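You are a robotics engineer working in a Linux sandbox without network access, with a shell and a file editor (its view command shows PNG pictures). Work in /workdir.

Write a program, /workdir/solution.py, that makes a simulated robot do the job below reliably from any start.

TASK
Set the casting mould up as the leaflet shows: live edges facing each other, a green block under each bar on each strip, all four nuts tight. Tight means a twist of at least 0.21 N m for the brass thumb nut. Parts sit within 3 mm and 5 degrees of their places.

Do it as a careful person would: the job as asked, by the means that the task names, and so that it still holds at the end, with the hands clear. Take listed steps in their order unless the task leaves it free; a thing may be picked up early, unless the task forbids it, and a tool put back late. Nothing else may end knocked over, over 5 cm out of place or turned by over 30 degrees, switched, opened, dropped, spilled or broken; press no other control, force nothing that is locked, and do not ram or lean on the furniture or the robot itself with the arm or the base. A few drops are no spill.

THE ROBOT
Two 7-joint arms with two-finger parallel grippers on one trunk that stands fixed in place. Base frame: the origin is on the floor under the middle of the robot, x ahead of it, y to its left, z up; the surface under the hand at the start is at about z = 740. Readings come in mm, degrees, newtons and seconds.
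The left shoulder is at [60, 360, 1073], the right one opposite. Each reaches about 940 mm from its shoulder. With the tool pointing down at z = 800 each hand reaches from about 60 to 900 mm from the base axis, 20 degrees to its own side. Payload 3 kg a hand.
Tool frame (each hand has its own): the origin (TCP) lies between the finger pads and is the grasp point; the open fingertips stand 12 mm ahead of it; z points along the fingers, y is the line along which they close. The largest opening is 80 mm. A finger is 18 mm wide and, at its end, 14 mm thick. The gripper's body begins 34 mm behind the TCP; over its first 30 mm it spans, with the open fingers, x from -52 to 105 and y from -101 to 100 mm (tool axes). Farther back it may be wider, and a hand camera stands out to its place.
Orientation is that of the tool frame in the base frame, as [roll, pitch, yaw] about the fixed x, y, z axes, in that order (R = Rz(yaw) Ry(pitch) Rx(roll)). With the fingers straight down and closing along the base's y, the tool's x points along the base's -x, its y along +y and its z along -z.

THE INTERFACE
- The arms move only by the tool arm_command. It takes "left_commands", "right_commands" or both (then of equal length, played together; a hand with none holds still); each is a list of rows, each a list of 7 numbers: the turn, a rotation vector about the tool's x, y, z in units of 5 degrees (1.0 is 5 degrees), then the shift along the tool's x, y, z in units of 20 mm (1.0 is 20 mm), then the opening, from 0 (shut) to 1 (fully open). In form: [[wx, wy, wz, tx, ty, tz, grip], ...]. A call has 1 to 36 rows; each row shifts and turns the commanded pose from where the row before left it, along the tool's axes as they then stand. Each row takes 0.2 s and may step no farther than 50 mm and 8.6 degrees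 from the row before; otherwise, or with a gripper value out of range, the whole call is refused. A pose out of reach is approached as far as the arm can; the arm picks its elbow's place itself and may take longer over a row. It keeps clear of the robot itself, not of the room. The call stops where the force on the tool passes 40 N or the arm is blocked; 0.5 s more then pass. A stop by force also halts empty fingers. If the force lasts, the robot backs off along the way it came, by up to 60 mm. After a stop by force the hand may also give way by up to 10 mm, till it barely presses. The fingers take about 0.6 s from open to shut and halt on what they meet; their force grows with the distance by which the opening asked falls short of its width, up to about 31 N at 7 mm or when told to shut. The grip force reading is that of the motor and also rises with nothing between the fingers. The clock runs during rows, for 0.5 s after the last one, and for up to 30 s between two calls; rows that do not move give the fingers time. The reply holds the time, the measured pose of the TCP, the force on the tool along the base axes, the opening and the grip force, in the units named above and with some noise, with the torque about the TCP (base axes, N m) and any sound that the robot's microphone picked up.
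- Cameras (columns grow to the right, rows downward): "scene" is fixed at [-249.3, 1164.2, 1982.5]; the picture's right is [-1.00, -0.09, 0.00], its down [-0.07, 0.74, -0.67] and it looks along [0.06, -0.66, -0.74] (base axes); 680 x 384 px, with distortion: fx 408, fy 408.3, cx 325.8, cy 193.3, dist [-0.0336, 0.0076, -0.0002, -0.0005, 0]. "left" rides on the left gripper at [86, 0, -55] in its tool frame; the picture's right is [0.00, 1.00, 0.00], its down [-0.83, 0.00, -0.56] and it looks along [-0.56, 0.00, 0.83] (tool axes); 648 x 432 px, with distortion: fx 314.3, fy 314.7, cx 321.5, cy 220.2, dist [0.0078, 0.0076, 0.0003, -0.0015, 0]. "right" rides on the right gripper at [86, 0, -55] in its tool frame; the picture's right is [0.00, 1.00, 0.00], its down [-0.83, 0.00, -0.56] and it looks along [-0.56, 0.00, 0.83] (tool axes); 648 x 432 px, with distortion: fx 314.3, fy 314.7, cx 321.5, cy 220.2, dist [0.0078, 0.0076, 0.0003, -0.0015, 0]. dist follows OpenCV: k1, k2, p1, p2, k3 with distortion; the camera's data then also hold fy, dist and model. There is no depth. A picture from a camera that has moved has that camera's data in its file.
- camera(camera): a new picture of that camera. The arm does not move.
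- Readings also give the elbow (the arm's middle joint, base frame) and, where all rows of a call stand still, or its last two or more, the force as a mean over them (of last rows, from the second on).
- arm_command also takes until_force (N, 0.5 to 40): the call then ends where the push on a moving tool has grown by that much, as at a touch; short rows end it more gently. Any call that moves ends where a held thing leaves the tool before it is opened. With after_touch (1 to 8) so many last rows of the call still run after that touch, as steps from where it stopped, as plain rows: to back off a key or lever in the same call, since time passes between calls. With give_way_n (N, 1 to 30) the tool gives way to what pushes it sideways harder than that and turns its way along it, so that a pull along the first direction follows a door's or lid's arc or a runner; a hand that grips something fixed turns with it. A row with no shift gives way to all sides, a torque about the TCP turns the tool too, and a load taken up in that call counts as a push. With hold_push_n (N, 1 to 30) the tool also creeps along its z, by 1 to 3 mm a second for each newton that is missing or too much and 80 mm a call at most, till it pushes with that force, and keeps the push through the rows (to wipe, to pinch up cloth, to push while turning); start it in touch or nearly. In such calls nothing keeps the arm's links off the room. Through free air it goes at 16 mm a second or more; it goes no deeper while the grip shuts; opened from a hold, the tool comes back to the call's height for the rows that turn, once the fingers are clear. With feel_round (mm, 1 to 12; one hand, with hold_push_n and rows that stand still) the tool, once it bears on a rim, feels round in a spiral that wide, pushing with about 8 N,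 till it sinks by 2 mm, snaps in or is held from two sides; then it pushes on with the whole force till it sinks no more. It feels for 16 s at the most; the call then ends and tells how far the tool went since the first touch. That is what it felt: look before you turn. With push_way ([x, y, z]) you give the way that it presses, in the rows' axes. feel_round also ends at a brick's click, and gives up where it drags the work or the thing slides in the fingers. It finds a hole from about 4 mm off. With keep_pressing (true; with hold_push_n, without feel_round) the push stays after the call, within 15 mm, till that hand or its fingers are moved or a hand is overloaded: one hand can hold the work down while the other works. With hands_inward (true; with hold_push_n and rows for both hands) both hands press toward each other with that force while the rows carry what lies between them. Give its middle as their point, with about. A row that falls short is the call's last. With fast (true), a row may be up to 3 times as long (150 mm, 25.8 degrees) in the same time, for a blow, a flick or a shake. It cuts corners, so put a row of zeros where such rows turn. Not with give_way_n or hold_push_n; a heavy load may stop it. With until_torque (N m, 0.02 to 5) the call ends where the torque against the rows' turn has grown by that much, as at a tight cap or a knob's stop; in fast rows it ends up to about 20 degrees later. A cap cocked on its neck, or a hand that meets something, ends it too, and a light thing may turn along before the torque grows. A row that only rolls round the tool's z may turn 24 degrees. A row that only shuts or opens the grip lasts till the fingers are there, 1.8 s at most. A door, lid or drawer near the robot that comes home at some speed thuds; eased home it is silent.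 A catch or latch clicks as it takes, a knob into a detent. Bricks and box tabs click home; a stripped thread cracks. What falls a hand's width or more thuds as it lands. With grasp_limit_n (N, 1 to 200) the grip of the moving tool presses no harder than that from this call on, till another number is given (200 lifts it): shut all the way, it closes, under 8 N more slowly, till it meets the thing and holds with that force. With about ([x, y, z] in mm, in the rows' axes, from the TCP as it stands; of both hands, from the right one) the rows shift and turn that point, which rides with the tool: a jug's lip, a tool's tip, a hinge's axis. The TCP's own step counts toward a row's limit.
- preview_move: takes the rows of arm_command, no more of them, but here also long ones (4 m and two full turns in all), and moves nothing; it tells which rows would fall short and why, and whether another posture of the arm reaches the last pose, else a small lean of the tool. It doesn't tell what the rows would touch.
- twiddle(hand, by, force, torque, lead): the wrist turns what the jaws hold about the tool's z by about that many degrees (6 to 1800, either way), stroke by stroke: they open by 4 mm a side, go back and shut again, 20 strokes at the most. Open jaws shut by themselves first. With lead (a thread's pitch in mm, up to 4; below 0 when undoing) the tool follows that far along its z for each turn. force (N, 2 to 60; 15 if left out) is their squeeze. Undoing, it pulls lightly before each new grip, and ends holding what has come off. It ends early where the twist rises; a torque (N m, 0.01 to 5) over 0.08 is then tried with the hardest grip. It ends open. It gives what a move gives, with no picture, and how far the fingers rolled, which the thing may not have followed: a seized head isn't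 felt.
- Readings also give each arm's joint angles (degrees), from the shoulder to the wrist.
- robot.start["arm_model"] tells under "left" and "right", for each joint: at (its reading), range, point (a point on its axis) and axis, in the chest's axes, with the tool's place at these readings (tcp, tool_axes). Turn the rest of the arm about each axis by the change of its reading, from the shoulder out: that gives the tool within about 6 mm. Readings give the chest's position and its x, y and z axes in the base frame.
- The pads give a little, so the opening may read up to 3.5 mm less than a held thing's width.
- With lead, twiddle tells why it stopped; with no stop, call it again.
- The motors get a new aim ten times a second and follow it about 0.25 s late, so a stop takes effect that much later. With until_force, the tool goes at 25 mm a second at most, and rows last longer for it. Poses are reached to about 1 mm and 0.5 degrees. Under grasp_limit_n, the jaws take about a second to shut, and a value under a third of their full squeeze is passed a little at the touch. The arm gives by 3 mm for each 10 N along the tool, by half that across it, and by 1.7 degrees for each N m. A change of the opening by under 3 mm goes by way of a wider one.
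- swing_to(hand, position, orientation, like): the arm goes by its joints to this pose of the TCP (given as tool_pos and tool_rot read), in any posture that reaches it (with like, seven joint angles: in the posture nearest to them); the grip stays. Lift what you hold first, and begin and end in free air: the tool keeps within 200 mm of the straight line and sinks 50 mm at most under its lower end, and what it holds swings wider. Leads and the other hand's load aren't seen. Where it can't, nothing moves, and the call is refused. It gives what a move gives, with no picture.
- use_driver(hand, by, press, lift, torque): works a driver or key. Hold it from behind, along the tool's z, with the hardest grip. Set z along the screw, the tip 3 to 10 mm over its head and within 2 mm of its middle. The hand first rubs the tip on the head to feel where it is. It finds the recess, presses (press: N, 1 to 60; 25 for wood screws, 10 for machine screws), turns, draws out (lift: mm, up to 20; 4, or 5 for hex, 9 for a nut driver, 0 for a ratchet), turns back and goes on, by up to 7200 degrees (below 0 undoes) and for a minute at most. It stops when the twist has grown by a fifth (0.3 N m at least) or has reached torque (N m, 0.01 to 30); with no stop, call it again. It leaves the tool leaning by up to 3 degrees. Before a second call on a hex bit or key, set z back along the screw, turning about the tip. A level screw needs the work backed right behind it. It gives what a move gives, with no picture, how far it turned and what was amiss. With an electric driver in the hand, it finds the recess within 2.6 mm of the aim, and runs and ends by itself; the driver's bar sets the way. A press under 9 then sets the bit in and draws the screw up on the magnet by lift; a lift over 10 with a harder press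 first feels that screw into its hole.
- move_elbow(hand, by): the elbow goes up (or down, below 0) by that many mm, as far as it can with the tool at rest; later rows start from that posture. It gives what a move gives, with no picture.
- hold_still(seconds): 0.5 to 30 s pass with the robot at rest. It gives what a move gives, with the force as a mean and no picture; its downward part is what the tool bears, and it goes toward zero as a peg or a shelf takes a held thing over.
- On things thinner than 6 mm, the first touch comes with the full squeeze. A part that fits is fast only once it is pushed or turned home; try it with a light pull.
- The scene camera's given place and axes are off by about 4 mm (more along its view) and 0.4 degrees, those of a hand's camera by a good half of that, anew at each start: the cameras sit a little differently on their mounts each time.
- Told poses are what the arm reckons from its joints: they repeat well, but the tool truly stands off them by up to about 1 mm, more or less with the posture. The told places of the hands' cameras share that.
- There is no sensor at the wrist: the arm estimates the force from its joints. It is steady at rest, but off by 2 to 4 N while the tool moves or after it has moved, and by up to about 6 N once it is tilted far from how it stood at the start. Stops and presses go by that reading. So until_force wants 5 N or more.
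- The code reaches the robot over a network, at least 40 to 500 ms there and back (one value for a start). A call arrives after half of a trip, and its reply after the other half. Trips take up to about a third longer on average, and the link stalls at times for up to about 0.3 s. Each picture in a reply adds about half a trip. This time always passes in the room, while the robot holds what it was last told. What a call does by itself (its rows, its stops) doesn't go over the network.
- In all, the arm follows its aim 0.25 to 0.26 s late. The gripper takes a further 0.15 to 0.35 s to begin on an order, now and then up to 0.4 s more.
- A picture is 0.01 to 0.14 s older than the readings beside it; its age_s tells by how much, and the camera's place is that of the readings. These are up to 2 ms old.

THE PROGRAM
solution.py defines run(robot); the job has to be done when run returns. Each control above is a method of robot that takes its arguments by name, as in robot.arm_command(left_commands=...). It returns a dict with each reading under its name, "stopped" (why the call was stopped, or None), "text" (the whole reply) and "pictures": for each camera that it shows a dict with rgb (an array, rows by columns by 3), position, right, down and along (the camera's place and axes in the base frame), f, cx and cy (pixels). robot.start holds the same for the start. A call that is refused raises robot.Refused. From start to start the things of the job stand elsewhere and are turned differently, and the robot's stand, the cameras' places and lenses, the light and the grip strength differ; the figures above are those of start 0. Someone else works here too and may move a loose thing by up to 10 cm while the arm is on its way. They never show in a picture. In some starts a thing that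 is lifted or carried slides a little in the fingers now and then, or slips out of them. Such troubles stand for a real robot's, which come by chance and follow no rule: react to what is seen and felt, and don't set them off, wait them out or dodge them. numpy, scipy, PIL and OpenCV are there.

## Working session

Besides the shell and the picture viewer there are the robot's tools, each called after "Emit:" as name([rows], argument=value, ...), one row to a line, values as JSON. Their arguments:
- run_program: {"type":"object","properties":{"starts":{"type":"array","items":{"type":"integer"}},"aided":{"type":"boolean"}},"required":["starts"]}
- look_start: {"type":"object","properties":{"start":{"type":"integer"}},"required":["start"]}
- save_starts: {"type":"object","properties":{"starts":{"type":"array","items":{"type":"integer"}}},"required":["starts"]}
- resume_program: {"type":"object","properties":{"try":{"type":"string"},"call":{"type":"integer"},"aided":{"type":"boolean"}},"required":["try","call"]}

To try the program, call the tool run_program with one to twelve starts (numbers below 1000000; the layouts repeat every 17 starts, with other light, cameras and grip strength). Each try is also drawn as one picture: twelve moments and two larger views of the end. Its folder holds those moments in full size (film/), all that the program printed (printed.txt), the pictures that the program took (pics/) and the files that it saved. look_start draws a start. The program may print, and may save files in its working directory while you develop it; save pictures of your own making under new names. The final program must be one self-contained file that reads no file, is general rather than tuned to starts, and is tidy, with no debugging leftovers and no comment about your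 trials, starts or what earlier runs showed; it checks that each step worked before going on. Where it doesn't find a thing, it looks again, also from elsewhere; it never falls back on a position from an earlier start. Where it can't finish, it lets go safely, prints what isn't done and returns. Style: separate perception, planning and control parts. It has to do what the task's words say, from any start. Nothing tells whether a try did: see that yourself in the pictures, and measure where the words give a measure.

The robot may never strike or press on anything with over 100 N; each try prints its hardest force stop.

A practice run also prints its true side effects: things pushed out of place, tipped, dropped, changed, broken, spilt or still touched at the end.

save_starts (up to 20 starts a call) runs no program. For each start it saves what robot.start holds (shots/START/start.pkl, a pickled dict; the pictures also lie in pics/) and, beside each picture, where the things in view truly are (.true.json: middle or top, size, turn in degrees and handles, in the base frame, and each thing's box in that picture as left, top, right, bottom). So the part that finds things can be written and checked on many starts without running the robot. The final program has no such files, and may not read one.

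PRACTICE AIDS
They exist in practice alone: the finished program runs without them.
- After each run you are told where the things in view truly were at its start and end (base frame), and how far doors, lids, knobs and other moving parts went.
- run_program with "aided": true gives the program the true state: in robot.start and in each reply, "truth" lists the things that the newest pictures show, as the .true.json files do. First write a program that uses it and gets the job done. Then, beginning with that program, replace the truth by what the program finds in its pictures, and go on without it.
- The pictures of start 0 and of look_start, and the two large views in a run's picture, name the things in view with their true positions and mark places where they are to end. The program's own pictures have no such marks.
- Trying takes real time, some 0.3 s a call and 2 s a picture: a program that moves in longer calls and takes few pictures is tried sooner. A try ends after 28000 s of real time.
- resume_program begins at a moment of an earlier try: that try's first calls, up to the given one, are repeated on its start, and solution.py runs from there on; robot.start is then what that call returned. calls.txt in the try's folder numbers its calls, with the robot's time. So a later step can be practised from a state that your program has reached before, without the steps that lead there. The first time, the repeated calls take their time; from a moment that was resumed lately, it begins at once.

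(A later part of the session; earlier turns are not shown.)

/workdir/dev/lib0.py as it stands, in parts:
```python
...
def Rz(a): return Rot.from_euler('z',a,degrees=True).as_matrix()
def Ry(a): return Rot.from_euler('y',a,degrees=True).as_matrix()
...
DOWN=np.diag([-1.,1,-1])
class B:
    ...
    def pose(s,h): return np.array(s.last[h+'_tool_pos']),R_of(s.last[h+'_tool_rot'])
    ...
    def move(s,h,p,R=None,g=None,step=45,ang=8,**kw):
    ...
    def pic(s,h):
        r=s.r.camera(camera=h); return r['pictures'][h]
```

View /tmp/m0.png

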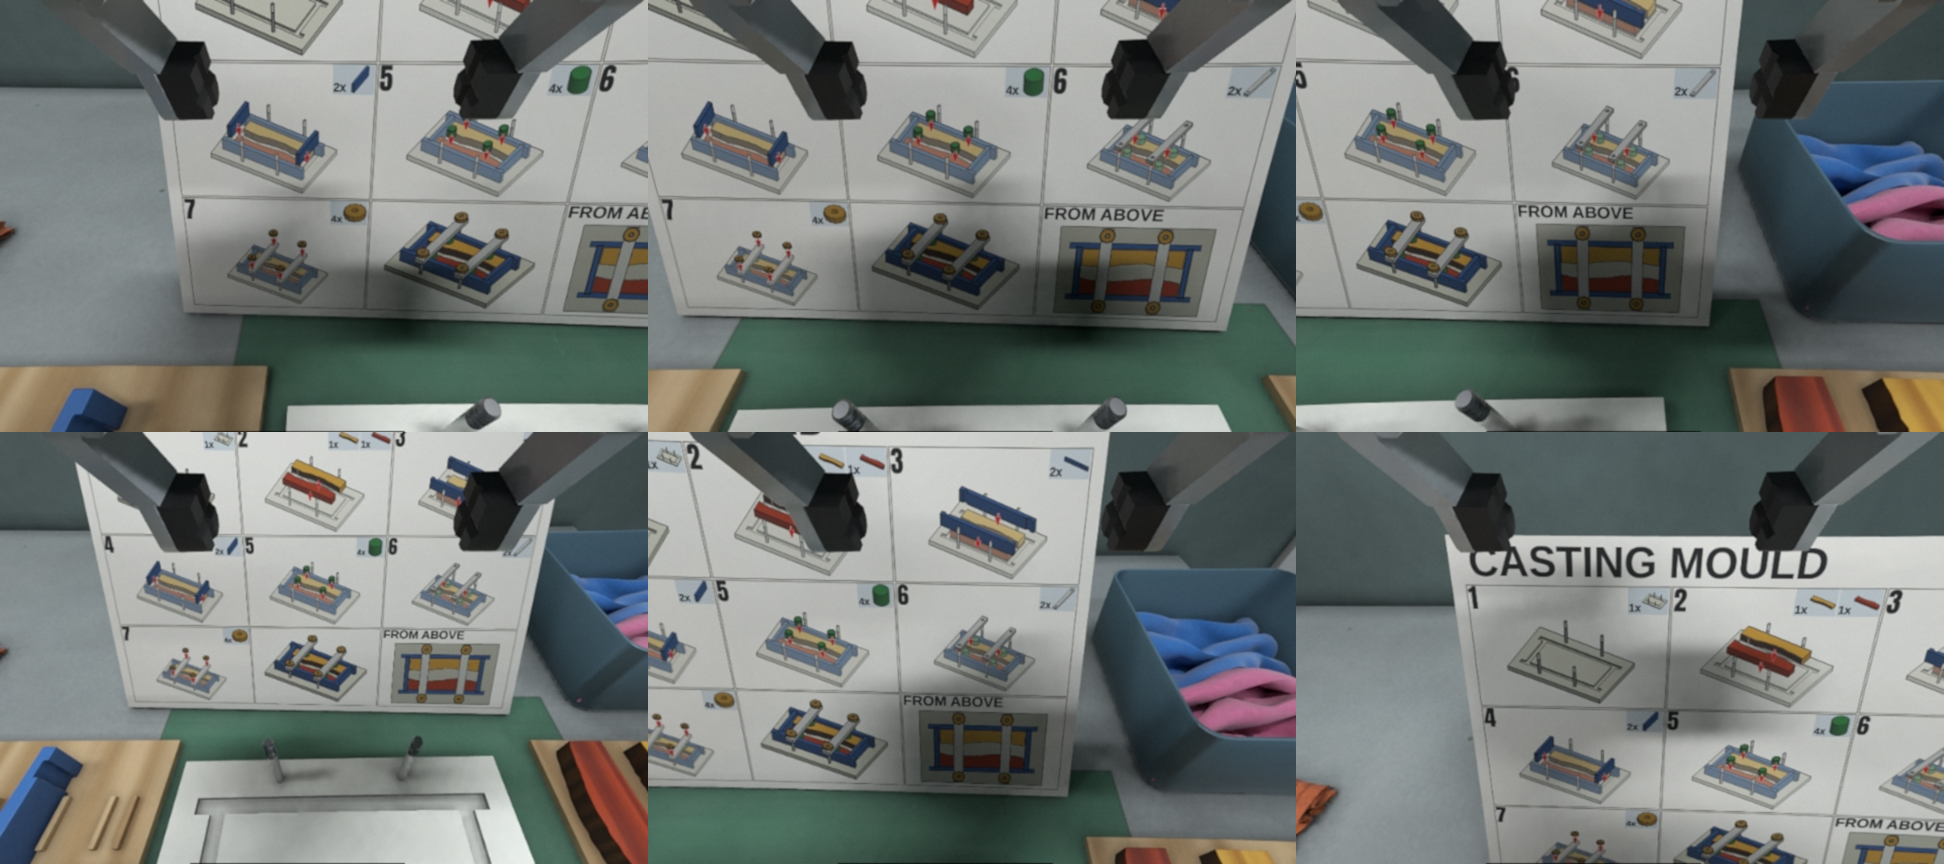

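View /tmp/m1.png

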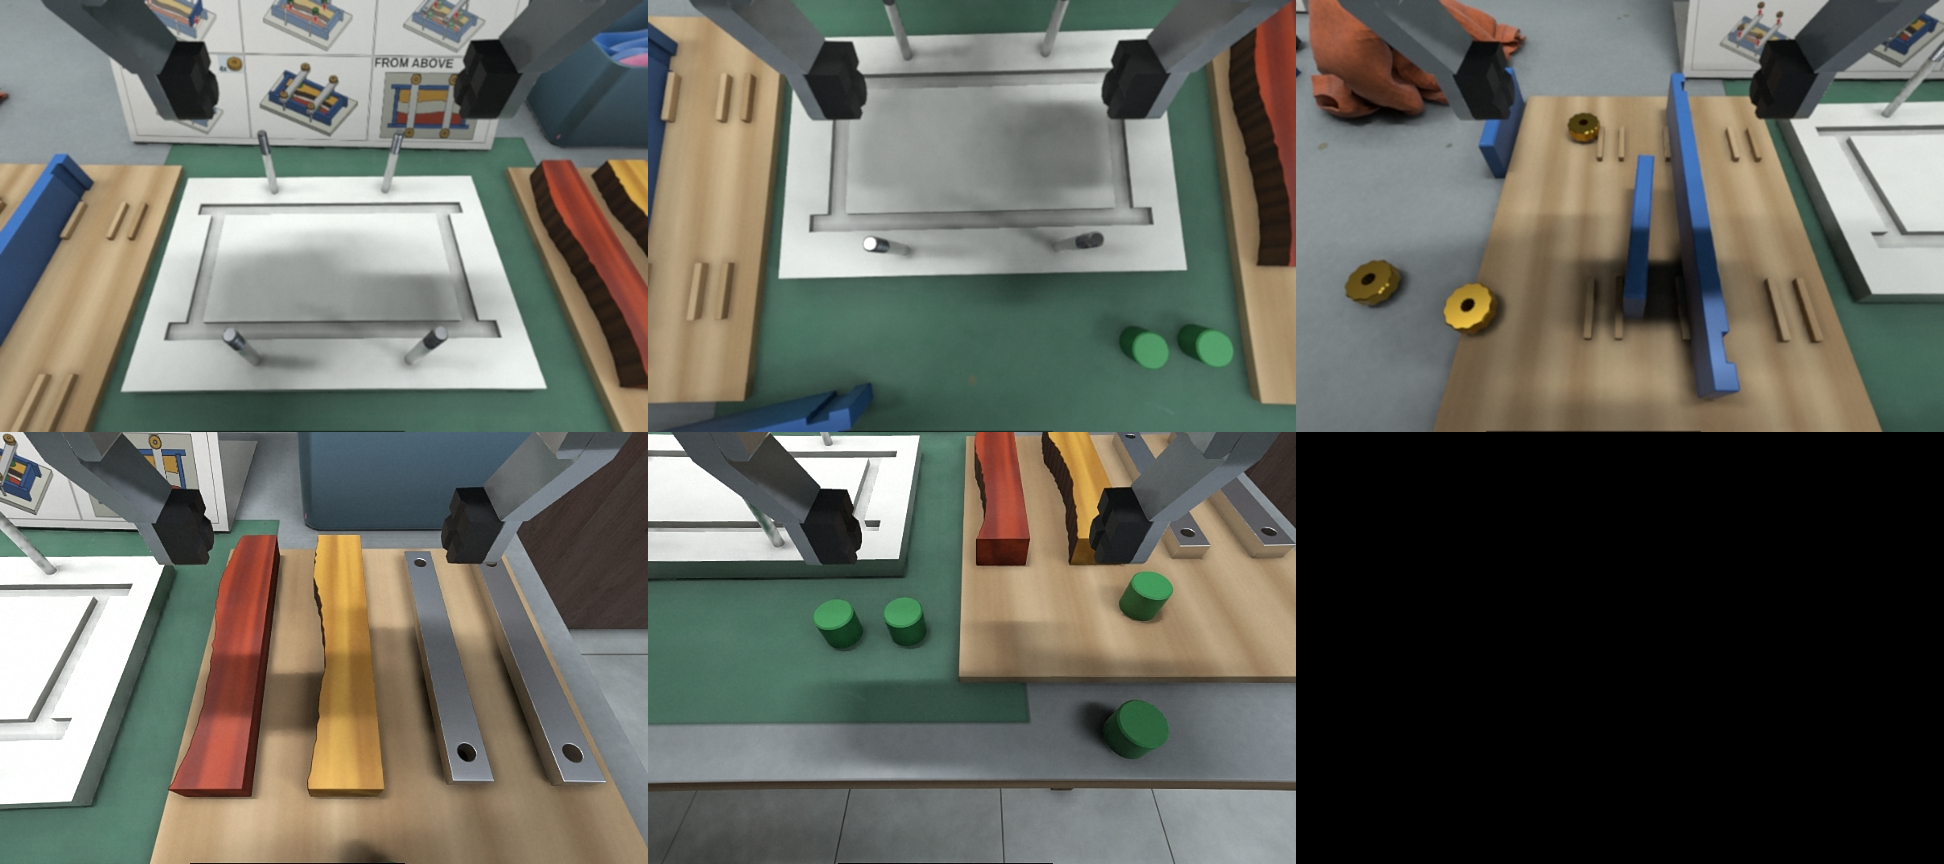

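View /workdir/runs/003_start0/film.png

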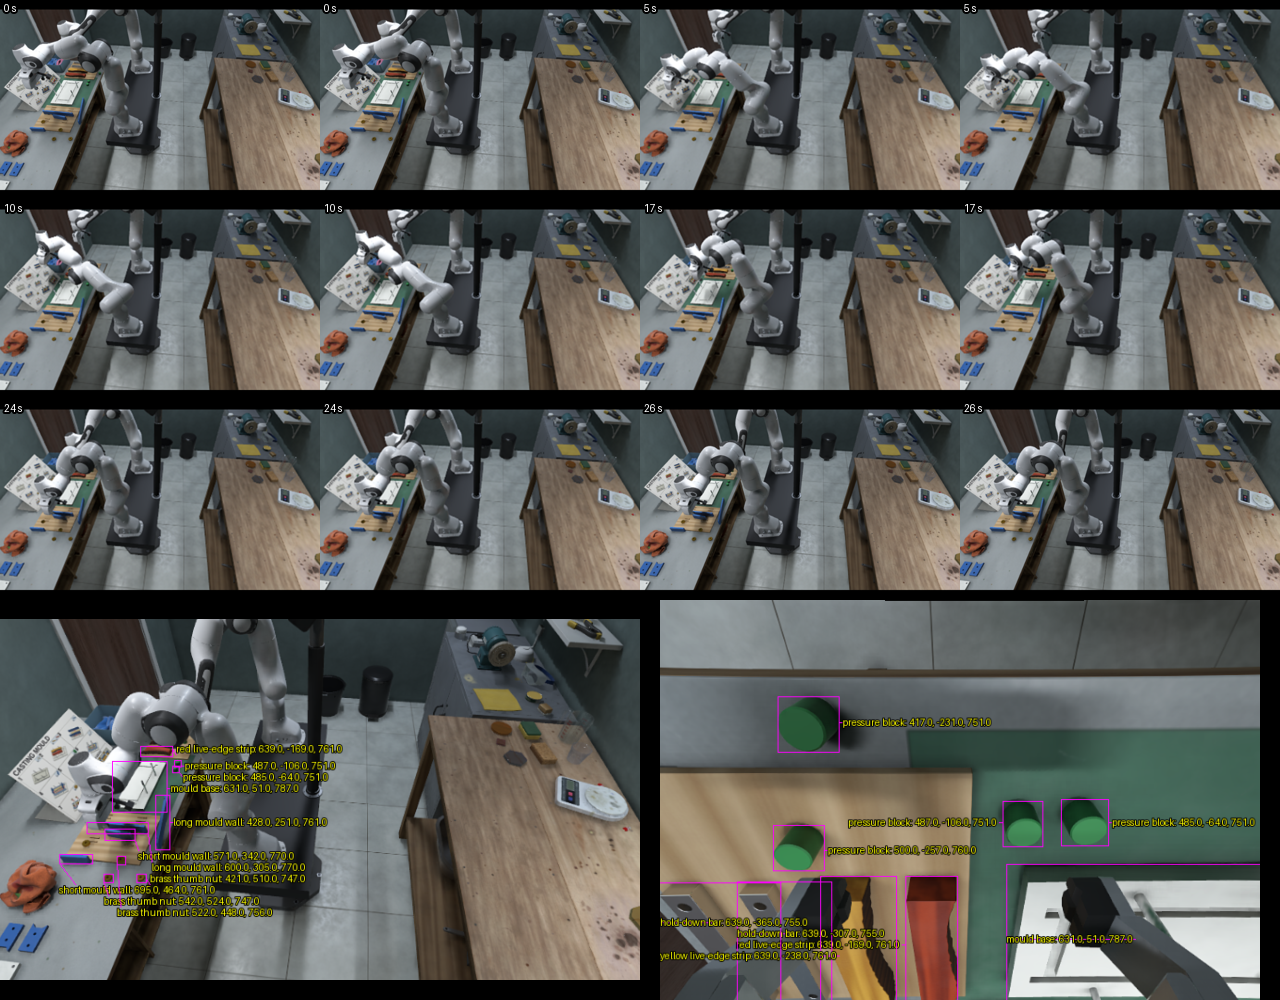

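```bash
cd /workdir; cat dev/lib0.py > solution.py; cat >> solution.py <<'E'
def campose(b,h,cam,target,yaw=0,pitch=0):
    # tool orientation; returns TCP position so that camera sits at cam
    R=Rz(yaw)@Ry(pitch)@DOWN
    return np.array(cam)-R@np.array([86,0,-55]),R
def run(robot):
    b=B(robot)
    h='right'
    b.move('left',[500,480,1100],DOWN)
    b.move(h,[700,-80,950],DOWN)
    b.move(h,[775,-85,880],Ry(-5)@DOWN); b.pic(h)
    b.move(h,[775,-85,850],Ry(-5)@DOWN); b.pic(h)
    b.move(h,[775,-85,880],Ry(-5)@DOWN)
    b.move(h,[775,50,880],Ry(-5)@DOWN); b.pic(h)
    b.move(h,[700,-80,950],DOWN)
    # top views of the base, camera straight down
    for cam in ([631,51,1010],[590,-40,900],[670,-40,900],[590,140,900],[639,-203,1000],[639,-336,960],[486,-85,900]):
        p,R=campose(b,h,cam,None,0,34)
        b.move(h,[p[0],p[1],max(p[2],b.pose(h)[0][2])],R); b.move(h,p,R); b.pic(h)
    b.move(h,[500,-300,1000],DOWN)
    h='left'
    for cam in ([600,305,1010],[500,305,900],[428,251,1000],[522,448,880]):
        p,R=campose(b,h,cam,None,0,34)
        b.move(h,[p[0],p[1],max(p[2],b.pose(h)[0][2])],R); b.move(h,p,R); b.pic(h)
    b.move(h,[600,305,950],DOWN)
    b.move(h,[600,305,880],Rz(90)@DOWN); b.pic(h)
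    b.move(h,[600,305,880],DOWN)
    b.move(h,[600,305,880],Rz(-90)@DOWN); b.pic(h)
E
```

```text
(no output)
```

Emit:
run_program(starts=[0])

```text
start 0: the program ran to its end; ended at 53 s after 50 calls; force stops 0; side effects: none; picture: runs/004_start0/film.png
truly, at the start (base frame, mm): mould base middle [631.0, 51.0, 787.0], turned -89.0 degrees; long mould wall middle [428.0, 251.0, 761.0], turned 101.0 degrees; short mould wall middle [571.0, 342.0, 770.0], turned -5.0 degrees; red live-edge strip middle [639.0, -169.0, 761.0], turned 180.0 degrees; hold-down bar middle [639.0, -307.0, 755.0], turned 180.0 degrees; long mould wall middle [600.0, 305.0, 770.0], turned 0.0 degrees; short mould wall middle [695.0, 464.0, 761.0], turned 3.0 degrees; yellow live-edge strip middle [639.0, -238.0, 761.0], turned 180.0 degrees; hold-down bar middle [639.0, -365.0, 755.0], turned 180.0 degrees; pressure block middle [487.0, -106.0, 751.0], turned 8.0 degrees; pressure block middle [485.0, -64.0, 751.0], turned 29.0 degrees; pressure block middle [500.0, -257.0, 760.0], turned 48.0 degrees; pressure block middle [417.0, -231.0, 751.0], turned 74.0 degrees; brass thumb nut middle [542.0, 524.0, 747.0], turned -42.0 degrees; brass thumb nut middle [522.0, 448.0, 756.0], turned -133.0 degrees; brass thumb nut middle [421.0, 510.0, 747.0], turned 124.0 degrees
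truly, at the end (base frame, mm): mould base middle [635.0, 50.0, 787.0], turned -87.0 degrees; long mould wall middle [428.0, 251.0, 761.0], turned 101.0 degrees; short mould wall middle [571.0, 342.0, 770.0], turned -5.0 degrees; red live-edge strip middle [639.0, -169.0, 761.0], turned 180.0 degrees; hold-down bar middle [639.0, -307.0, 755.0], turned 180.0 degrees; long mould wall middle [600.0, 305.0, 770.0], turned 0.0 degrees; short mould wall middle [695.0, 464.0, 761.0], turned 3.0 degrees; yellow live-edge strip middle [639.0, -238.0, 761.0], turned 180.0 degrees; hold-down bar middle [639.0, -365.0, 755.0], turned 180.0 degrees; pressure block middle [487.0, -106.0, 751.0], turned 8.0 degrees; pressure block middle [485.0, -64.0, 751.0], turned 29.0 degrees; pressure block middle [500.0, -257.0, 760.0], turned 48.0 degrees; pressure block middle [417.0, -231.0, 751.0], turned 74.0 degrees; brass thumb nut middle [542.0, 524.0, 747.0], turned -42.0 degrees; brass thumb nut middle [522.0, 448.0, 756.0], turned -133.0 degrees; brass thumb nut middle [421.0, 510.0, 747.0], turned 124.0 degrees
rr [-0.5  0.6 -0.7] ang 0.3 None F [2.1, 0.6, -3.0] w 80.0 t 14.1 []
right move [630.5 -40.  806.3] err [ 1.  -1.   0.6] ang 0.4 None F [1.4, -0.5, 0.1] w 80.0 t 15.6 []
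right move [710.5 -40.  806.9] err [-37.8   0.7   2.3] ang 0.7 None F [-3.0, -1.3, 3.5] w 80.0 t 17.2 []
right move [710.5 -40.  806.3] err [-39.4  -0.4   1.2] ang 0.4 None F [-3.9, 0.1, 0.7] w 80.0 t 18.1 []
right move [630.5 140.  807.5] err [  35.1 -170.3   -1.1] ang 0.3 None F [2.7, -0.2, -1.4] w 80.0 t 19.1 []
right move [630.5 140.  806.3] err [  31.1 -161.2    0.2] ang 0.4 None F [1.1, -1.9, -3.7] w 80.0 t 19.9 []
right move [ 679.5 -203.   906.3] err [ 0.6 -0.1  0.8] ang 0.2 None F [2.0, 0.3, -0.8] w 80.0 t 21.9 []
right move [ 679.5 -203.   906.3] err [-0.6  0.2 -0.2] ang 0.5 None F [3.3, 0.5, -3.3] w 80.0 t 22.7 []
right move [ 679.5 -336.   906.1] err [0.8 0.6 0.8] ang 0.4 None F [2.7, -0.6, -1.9] w 80.0 t 24.1 []
right move [ 679.5 -336.   866.3] err [-0.3 -1.  -0. ] ang 0.4 None F [1.7, -0.8, -0.4] w 80.0 t 24.9 []
right move [526.5 -85.  866.3] err [-0.7 -0.1 -1.1] ang 0.4 None F [0.3, -1.0, -1.8] w 80.0 t 27.1 []
right move [526.5 -85.  806.3] err [1.5 0.8 4.4] ang 2.1 None F [-2.2, -1.1, 12.8] w 80.0 t 28.1 []
right move [ 500 -300 1000] err [0.1 4.9 2. ] ang 1.8 None F [1.0, 1.9, -2.8] w 80.0 t 30.4 []
left move [ 640.5  305.  1099.7] err [-1.1  0.5  1.3] ang 0.3 None F [-1.6, -0.2, -0.1] w 80.0 t 32.0 []
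left move [640.5 305.  916.3] err [ 0.4  0.2 -0.5] ang 0.3 None F [-1.5, -0.7, 0.0] w 80.0 t 33.6 []
left move [540.5 305.  915.8] err [-0.5 -0.5 -0.5] ang 0.1 None F [-1.5, 0.5, -0.3] w 80.0 t 35.2 []
left move [540.5 305.  806.3] err [ 0.1  0.  -0.1] ang 0.4 None F [-1.8, 0.2, 0.7] w 80.0 t 36.4 []
left move [468.5 251.  906.3] err [-0.1  0.6 -0.6] ang 0.4 None F [-1.7, -0.2, -1.2] w 80.0 t 37.8 []
left move [468.5 251.  906.3] err [-0.2 -0.4  0.9] ang 0.4 None F [-3.6, 0.2, -0.1] w 80.0 t 38.6 []
left move [562.5 448.  907.2] err [ 0.5  0.1 -0.7] ang 0.3 None F [-0.2, 0.3, -0.2] w 80.0 t 40.5 []
left move [562.5 448.  786.3] err [ 1.1 -0.1  0.5] ang 0.2 None F [-2.8, -0.5, -0.2] w 80.0 t 41.7 []
left move [600 305 950] err [-1.   0.2 -1.3] ang 0.4 None F [-1.3, -0.3, 0.6] w 80.0 t 43.5 []
left move [600 305 880] err [ 0.5 -1.1  0.4] ang 0.4 None F [-0.6, -1.0, 1.2] w 80.0 t 46.5 []
left move [600 305 880] err [-0.1  0.8  0.7] ang 0.5 None F [-1.4, -2.1, 0.0] w 80.0 t 49.8 []
left move [600 305 880] err [ 0.5 -0.9 -0.3] ang 0.4 None F [-1.1, -0.7, 0.3] w 80.0 t 52.8 []
```

```bash
cd /workdir; cat > dev/mont.py <<'E'
import sys
from PIL import Image
# usage: mont.py out cols scale files...
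out,cols,sc=sys.argv[1],int(sys.argv[2]),float(sys.argv[3]); f=sys.argv[4:]
ims=[Image.open(x).convert('RGB') for x in f]
w=int(max(i.width for i in ims)*sc);h=int(max(i.height for i in ims)*sc)
W=Image.new('RGB',(w*cols,h*((len(f)+cols-1)//cols)))
for i,im in enumerate(ims): W.paste(im.resize((int(im.width*sc),int(im.height*sc)),Image.LANCZOS),((i%cols)*w,(i//cols)*h))
W.save(out)
E
cd runs/004_start0/pics; ls *.png | tr '\n' ' '; python3 - <<'E'
from PIL import Image
import glob
f=sorted(x for x in glob.glob('*.png') if not x.startswith('000'))
W=Image.new('RGB',(1800,700))
W.paste(Image.open(f[1]).rotate(180).crop((174,60,474,293)).resize((900,700),Image.LANCZOS),(0,0))
W.paste(Image.open(f[2]).rotate(180).crop((174,100,474,333)).resize((900,700),Image.LANCZOS),(900,0))
W.save('/tmp/m0.png')
W=Image.new('RGB',(648*3,432*3))
for i,x in enumerate([f[k] for k in (3,4,7,8,10,11,13,14,15)]): W.paste(Image.open(x).rotate(180),((i%3)*648,(i//3)*432))
W.save('/tmp/m1.png')
E
```

```text
000_left.png 000_right.png 000_scene.png 004_right.png 007_right.png 010_right.png 015_right.png 018_right.png 022_right.png 025_right.png 029_right.png 032_right.png 036_right.png 041_left.png 044_left.png 048_left.png 051_left.png 055_left.png 059_left.png 
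```

View /tmp/m0.png

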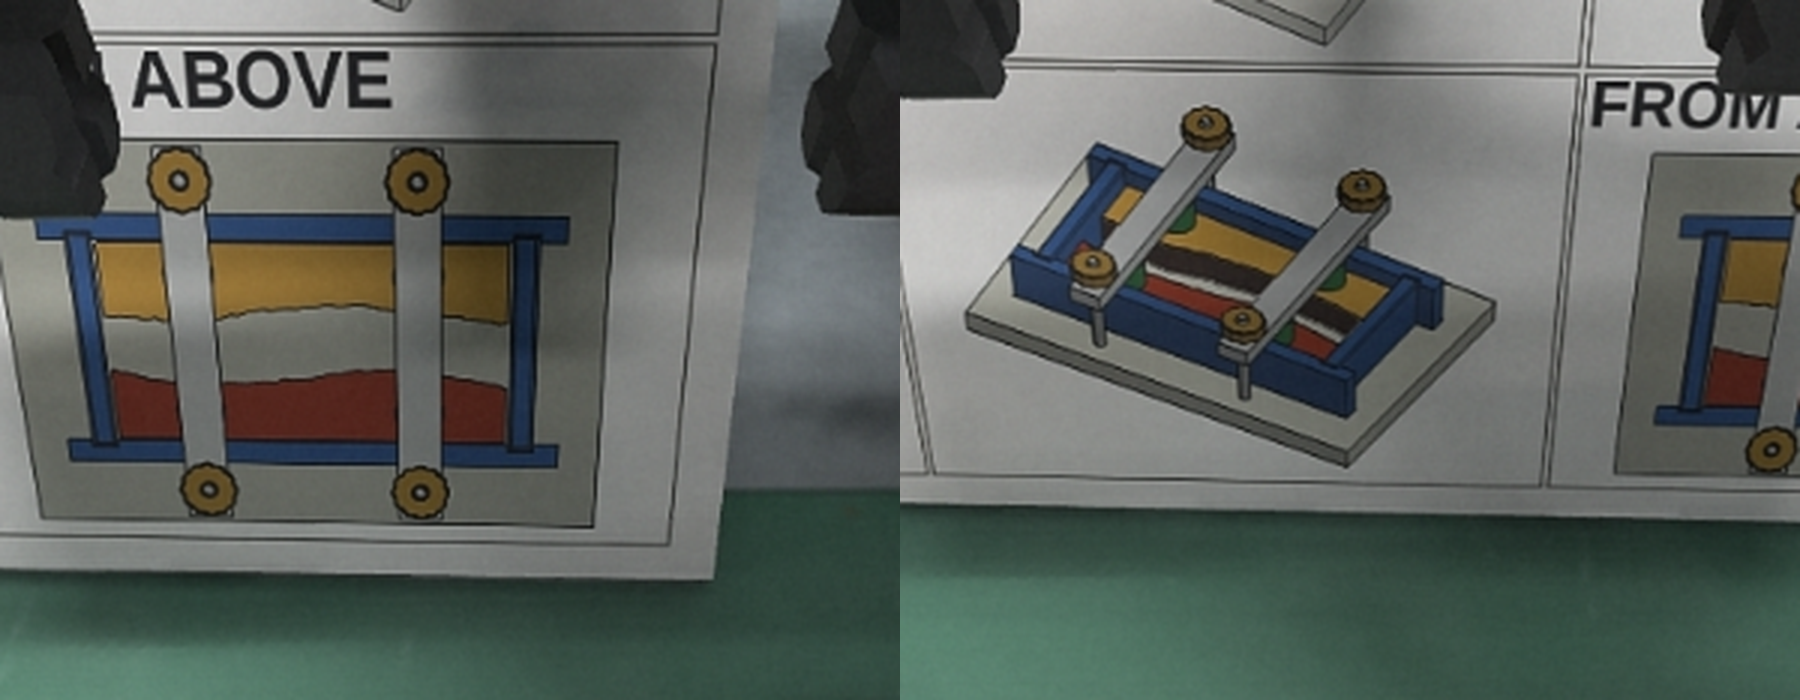

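View /tmp/m1.png

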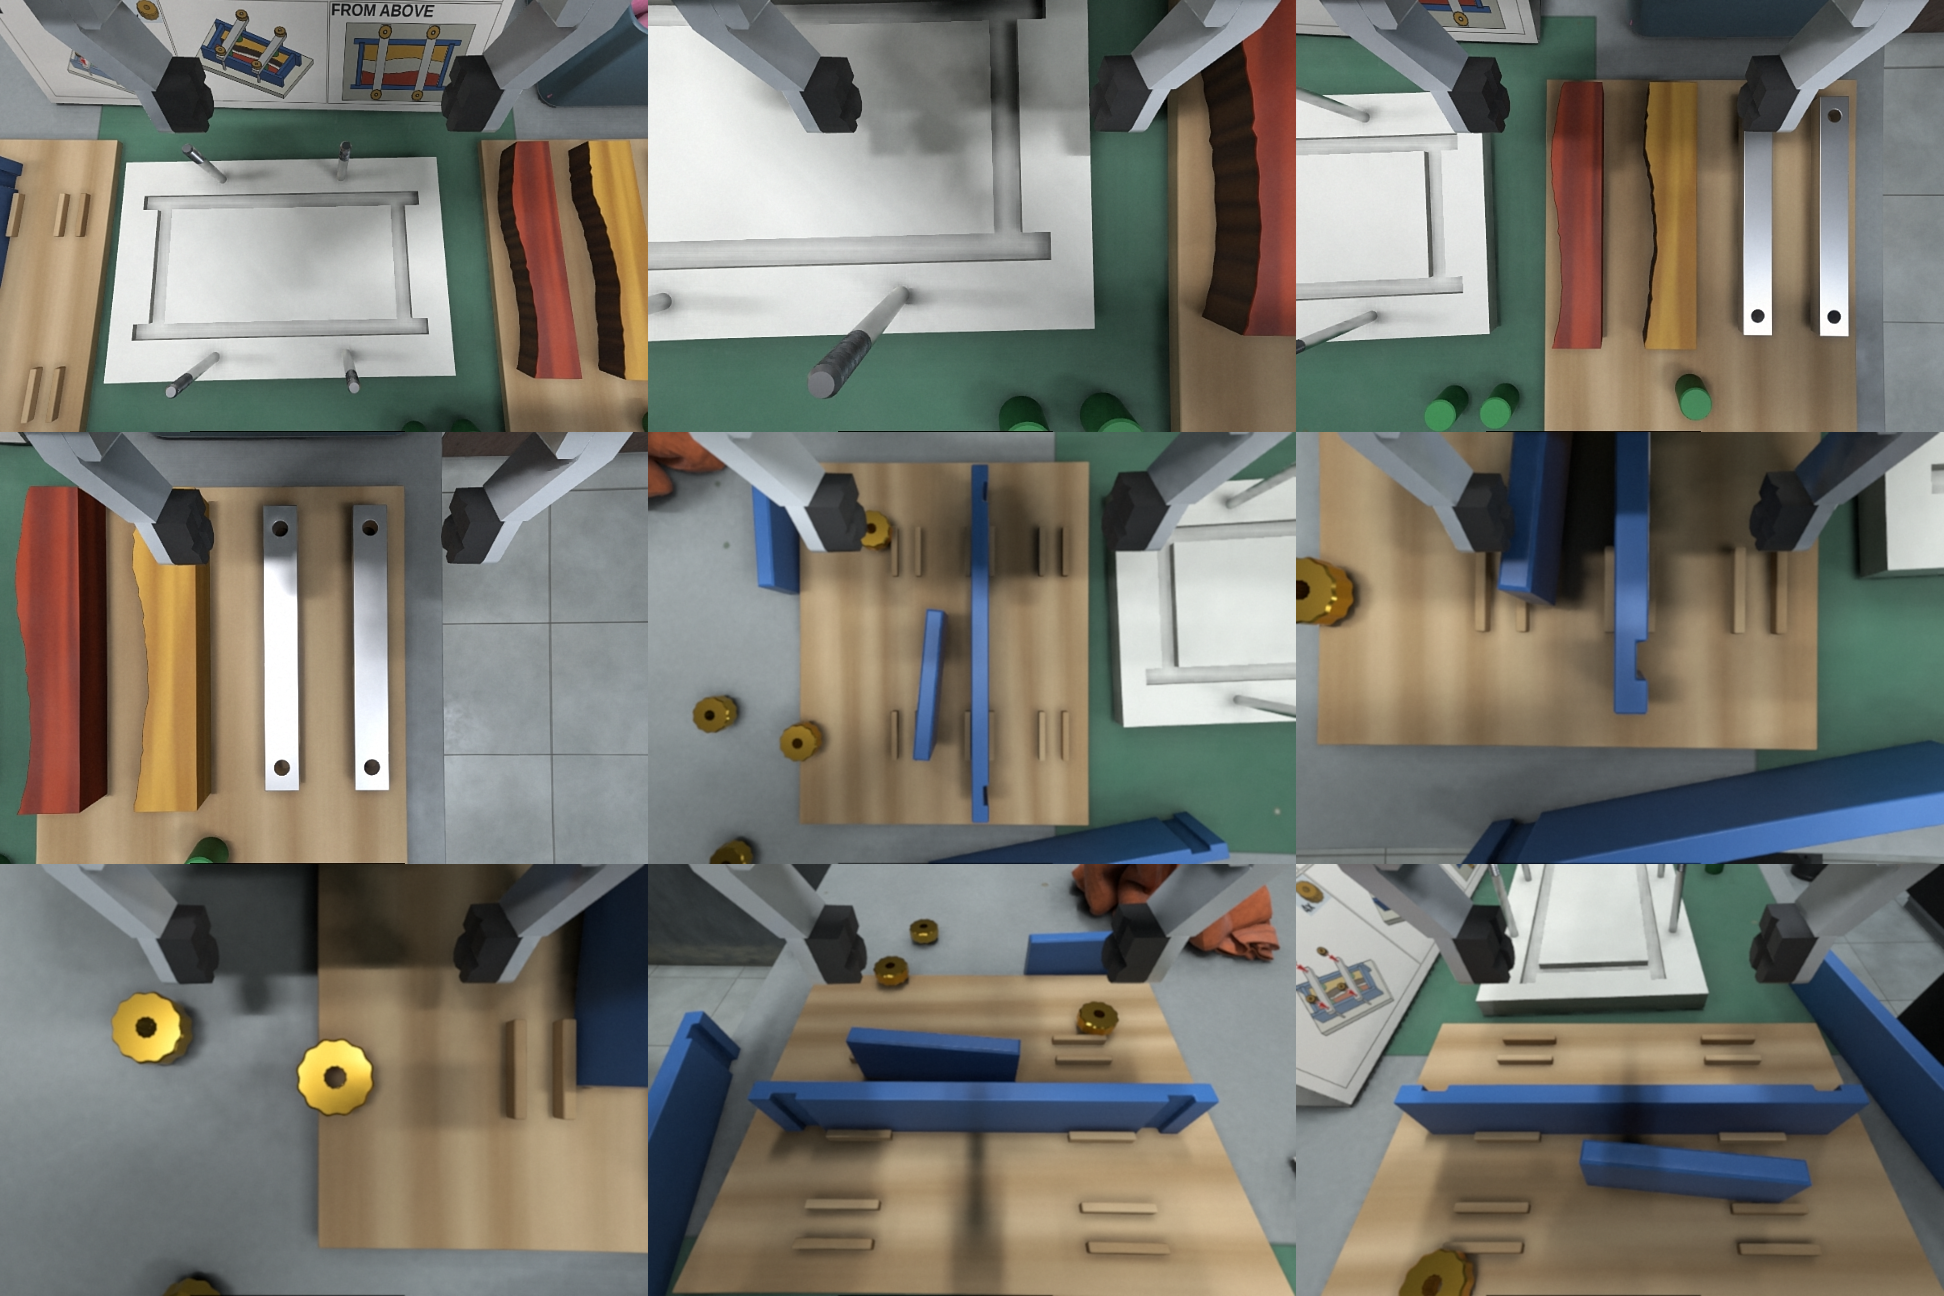

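```bash
cd /workdir; cat dev/lib0.py > solution.py; cat >> solution.py <<'E'
def campose(cam,yaw=0,pitch=0):
    R=Rz(yaw)@Ry(pitch)@DOWN
    return np.array(cam)-R@np.array([86,0,-55]),R
def run(robot):
    b=B(robot)
    b.move('left',[500,480,1100],DOWN)
    h='right'
    for cam,yaw,pitch in (([631,51,1020],45,34),([631,51,960],90,34),([631,-60,950],90,0),([500,51,950],0,0),([631,51,1000],0,34),([560,-30,960],45,15),([631,-30,945],135,34),([590,30,950],180,34),([631,100,960],90,34)):
        p,R=campose(cam,yaw,pitch)
        b.move(h,p,R); b.pic(h)
    b.move(h,[500,-200,1000],Rz(90)@DOWN)
    b.move(h,[500,-150,1000],DOWN)
    b.move('left',[500,300,1080],Rz(-90)@DOWN)
    # left camera looks horizontally toward -y at right hand
    p,R=campose([500,160,1010],-90,-56)
    b.move('left',p,R); b.pic('left')
    b.move(h,[500,-150,1000],Rz(90)@DOWN); b.pic('left')
    b.move(h,[500,-150,1000],Rz(90)@DOWN,g=0.2); b.pic('left')
    b.move(h,[500,-150,1000],Rz(90)@Ry(-60)@DOWN); b.pic('left')
    b.move(h,[500,-150,1000],Rz(90)@DOWN)
    b.move(h,[500,-150,1000],Rz(180)@DOWN); b.pic('left')
    b.move(h,[500,-150,1000],Rz(180)@DOWN,g=0.0); b.pic('right')
    b.move(h,[500,-150,1000],Rz(180)@DOWN,g=0.36); b.pic('right')
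E
cat > dev/vt.py <<'E'
import json,numpy as np,cv2
from PIL import Image
def load(path):
    d=json.load(open(path.replace('.png','.json'))); d['rgb']=np.array(Image.open(path).convert('RGB')); return d
def proj(d,P):
    P=np.asarray(P,float); q=(P-np.array(d['position']))@np.array([d['right'],d['down'],d['along']]).T
    x,y=q[...,0]/q[...,2],q[...,1]/q[...,2]; k1,k2,p1,p2,k3=d['dist']; r=x*x+y*y; s=1+k1*r+k2*r*r+k3*r**3
    return np.stack([d['f']*(x*s+2*p1*x*y+p2*(r+2*x*x))+d['cx'],d['fy']*(y*s+p1*(r+2*y*y)+2*p2*x*y)+d['cy']],-1)
def rect(d,c,yaw,z,half,res):
    a=np.radians(yaw); ex=np.array([np.cos(a),np.sin(a),0]); ey=np.array([-np.sin(a),np.cos(a),0])
    u=np.arange(-half[0],half[0]+1e-6,res); v=np.arange(half[1],-half[1]-1e-6,-res)
    P=np.array([c[0],c[1],z])+u[None,:,None]*ex+v[:,None,None]*ey
    m=proj(d,P).astype(np.float32)
    return cv2.remap(d['rgb'],m[...,0],m[...,1],cv2.INTER_CUBIC)
E
```

```text
(no output)
```

Emit:
run_program(starts=[0])

```text
start 0: the program ran to its end; ended at 50 s after 37 calls; force stops 0; side effects: none; picture: runs/005_start0/film.png
truly, at the start (base frame, mm): mould base middle [631.0, 51.0, 787.0], turned -89.0 degrees; long mould wall middle [428.0, 251.0, 761.0], turned 101.0 degrees; short mould wall middle [571.0, 342.0, 770.0], turned -5.0 degrees; red live-edge strip middle [639.0, -169.0, 761.0], turned 180.0 degrees; hold-down bar middle [639.0, -307.0, 755.0], turned 180.0 degrees; long mould wall middle [600.0, 305.0, 770.0], turned 0.0 degrees; short mould wall middle [695.0, 464.0, 761.0], turned 3.0 degrees; yellow live-edge strip middle [639.0, -238.0, 761.0], turned 180.0 degrees; hold-down bar middle [639.0, -365.0, 755.0], turned 180.0 degrees; pressure block middle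 [487.0, -106.0, 751.0], turned 8.0 degrees; pressure block middle [485.0, -64.0, 751.0], turned 29.0 degrees; pressure block middle [500.0, -257.0, 760.0], turned 48.0 degrees; pressure block middle [417.0, -231.0, 751.0], turned 74.0 degrees; brass thumb nut middle [542.0, 524.0, 747.0], turned -42.0 degrees; brass thumb nut middle [522.0, 448.0, 756.0], turned -133.0 degrees; brass thumb nut middle [421.0, 510.0, 747.0], turned 124.0 degrees
truly, at the end (base frame, mm): mould base middle [631.0, 51.0, 787.0], turned -89.0 degrees; long mould wall middle [428.0, 251.0, 761.0], turned 101.0 degrees; short mould wall middle [571.0, 342.0, 770.0], turned -5.0 degrees; red live-edge strip middle [639.0, -169.0, 761.0], turned 180.0 degrees; hold-down bar middle [639.0, -307.0, 755.0], turned 180.0 degrees; long mould wall middle [600.0, 305.0, 770.0], turned 0.0 degrees; short mould wall middle [695.0, 464.0, 761.0], turned 3.0 degrees; yellow live-edge strip middle [639.0, -238.0, 761.0], turned 180.0 degrees; hold-down bar middle [639.0, -365.0, 755.0], turned 180.0 degrees; pressure block middle [487.0, -106.0, 751.0], turned 8.0 degrees; pressure block middle [485.0, -64.0, 751.0], turned 29.0 degrees; pressure block middle [500.0, -257.0, 760.0], turned 48.0 degrees; pressure block middle [417.0, -231.0, 751.0], turned 74.0 degrees; brass thumb nut middle [542.0, 524.0, 747.0], turned -42.0 degrees; brass thumb nut middle [522.0, 448.0, 756.0], turned -133.0 degrees; brass thumb nut middle [421.0, 510.0, 747.0], turned 124.0 degrees
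left move [ 500  480 1100] err [-0.1  0.  -0.2] ang 0.2 None F [-1.2, 1.0, 0.4] w 80.0 t 1.6 []
right move [659.7  79.7 926.3] err [-16.1 -56.2  18.5] ang 12.3 None F [0.2, -0.8, 0.5] w 80.0 t 4.0 []
right move [631.   91.5 866.3] err [ 10.7 -64.1  73. ] ang 51.2 None F [0.6, 0.6, -0.9] w 80.0 t 5.0 []
right move [631.  26. 895.] err [-0.1  0.   0.5] ang 0.4 None F [1.7, 1.8, -1.4] w 80.0 t 7.5 []
right move [586.  51. 895.] err [ 0.2 -0.5 -0.3] ang 0.7 None F [0.9, 0.3, -1.0] w 80.0 t 10.7 []
right move [671.5  51.  906.3] err [-20.9   0.2  -2.8] ang 8.1 None F [1.0, 0.4, -1.6] w 80.0 t 12.6 []
right move [608.7  18.7 884.6] err [-0.5  0.3 -0.7] ang 0.3 None F [1.1, -1.0, -1.8] w 80.0 t 14.6 []
right move [602.3  -1.3 851.3] err [0.2 0.8 0.7] ang 0.4 None F [0.5, 0.1, -1.6] w 80.0 t 17.8 []
right move [549.5  30.  856.3] err [-0.2 -0.3  0.3] ang 0.3 None F [0.9, -1.1, -2.2] w 80.0 t 19.8 []
right move [631.  140.5 866.3] err [-11.4 -16.2  -1.7] ang 12.7 None F [-0.1, 0.0, -1.3] w 80.0 t 23.0 []
right move [ 500 -200 1000] err [-1.4  0.3 -0.2] ang 0.2 None F [-1.4, 0.5, 0.2] w 80.0 t 26.3 []
right move [ 500 -150 1000] err [ 0.   0.1 -0.3] ang 0.6 None F [0.5, -0.7, -2.3] w 80.0 t 29.4 []
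left move [ 500  300 1080] err [ 0.3 -0.5  0. ] ang 0.4 None F [-0.5, -0.4, -1.4] w 80.0 t 32.4 []
left move [ 500.    66.3 1050.5] err [1.7 0.7 0.4] ang 0.4 None F [0.0, 1.0, -0.5] w 80.0 t 34.6 []
right move [ 500 -150 1000] err [ 0.2  0.1 -0.4] ang 0.4 None F [2.1, 0.0, -1.0] w 80.0 t 37.8 []
right move [ 500 -150 1000] err [0.1 0.2 0.2] ang 0.4 None F [-1.5, 1.0, -0.8] w 15.8 t 39.3 []
right move [ 500 -150 1000] err [-0.2  0.2  0.8] ang 0.4 None F [0.7, -0.5, -2.0] w 15.8 t 41.8 []
right move [ 500 -150 1000] err [ 1.  -0.6 -0.6] ang 0.5 None F [1.6, -0.5, -1.5] w 15.8 t 44.2 []
right move [ 500 -150 1000] err [-1.1  0.4  0.4] ang 0.5 None F [0.1, 1.0, -1.3] w 15.8 t 47.2 []
right move [ 500 -150 1000] err [-0.1  0.4  0.5] ang 0.3 None F [0.2, 0.5, -0.8] w 0.0 t 48.7 []
right move [ 500 -150 1000] err [ 0.  -0.6 -0.1] ang 0.5 None F [1.2, -0.6, -0.7] w 29.1 t 50.2 []
```

```bash
cd /workdir; cd runs/005_start0/pics; ls *.png | tr '\n' ' '; python3 /workdir/dev/mont.py /tmp/m0.png 3 1 $(ls *.png | tail -7 | head -6)
```

```text
000_left.png 000_right.png 000_scene.png 003_right.png 005_right.png 008_right.png 011_right.png 013_right.png 015_right.png 018_right.png 020_right.png 023_right.png 030_left.png 032_left.png 034_left.png 037_left.png 041_left.png 043_right.png 045_right.png 
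```

View /tmp/m0.png

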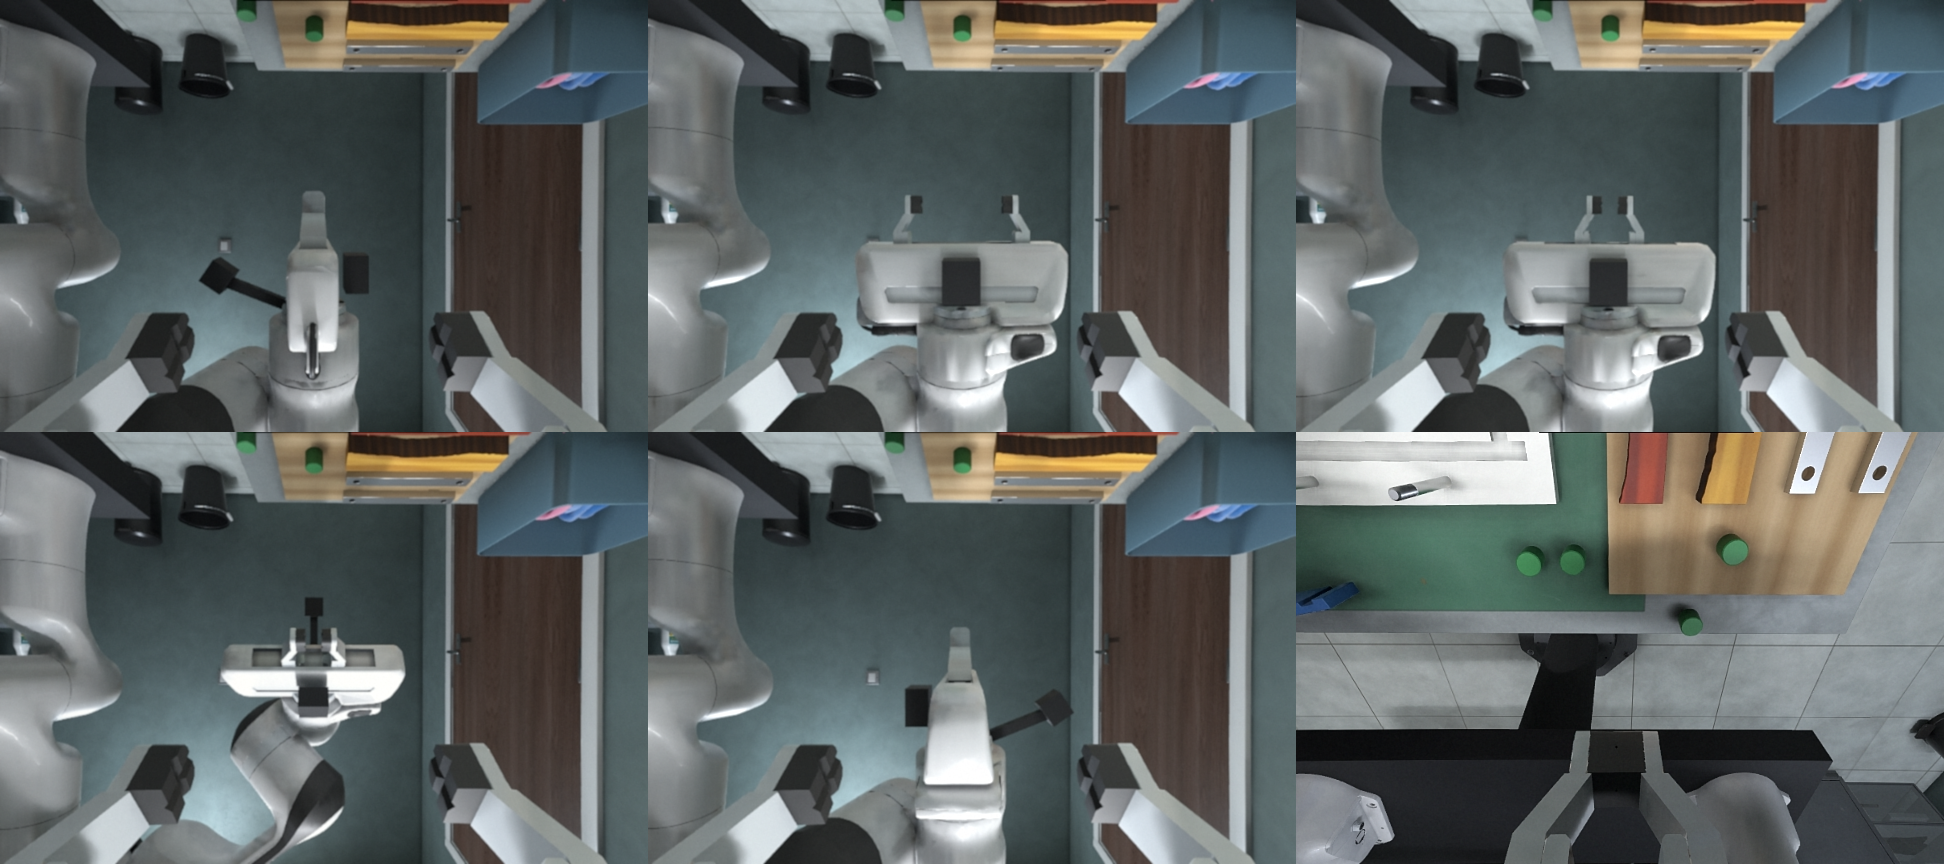

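```bash
cd /workdir; cat > /tmp/r.py <<'E'
import sys; sys.path.insert(0,'dev')
from vt import *
P='runs/005_start0/pics/'
out=[]
for n in ['013_right','020_right']:
    d=load(P+n+'.png')
    im=rect(d,(631,51),-89,758,(160,110),1/3).copy()
    for x in range(-160,161,10): cv2.line(im,((x+160)*3,0),((x+160)*3,14 if x%50==0 else 6),(255,0,0),1)
    for y in range(-110,111,10): cv2.line(im,(0,(110-y)*3),(14 if y%50==0 else 6,(110-y)*3),(255,0,0),1)
    out.append(im)
Image.fromarray(np.hstack(out)).save('/tmp/m0.png')
E
python3 /tmp/r.py; python3 -c "import torch" ; pip list 2>/dev/null | head -40
```

```text
Traceback (most recent call last):
  File "<string>", line 1, in <module>
    import torch
ModuleNotFoundError: No module named 'torch'
```

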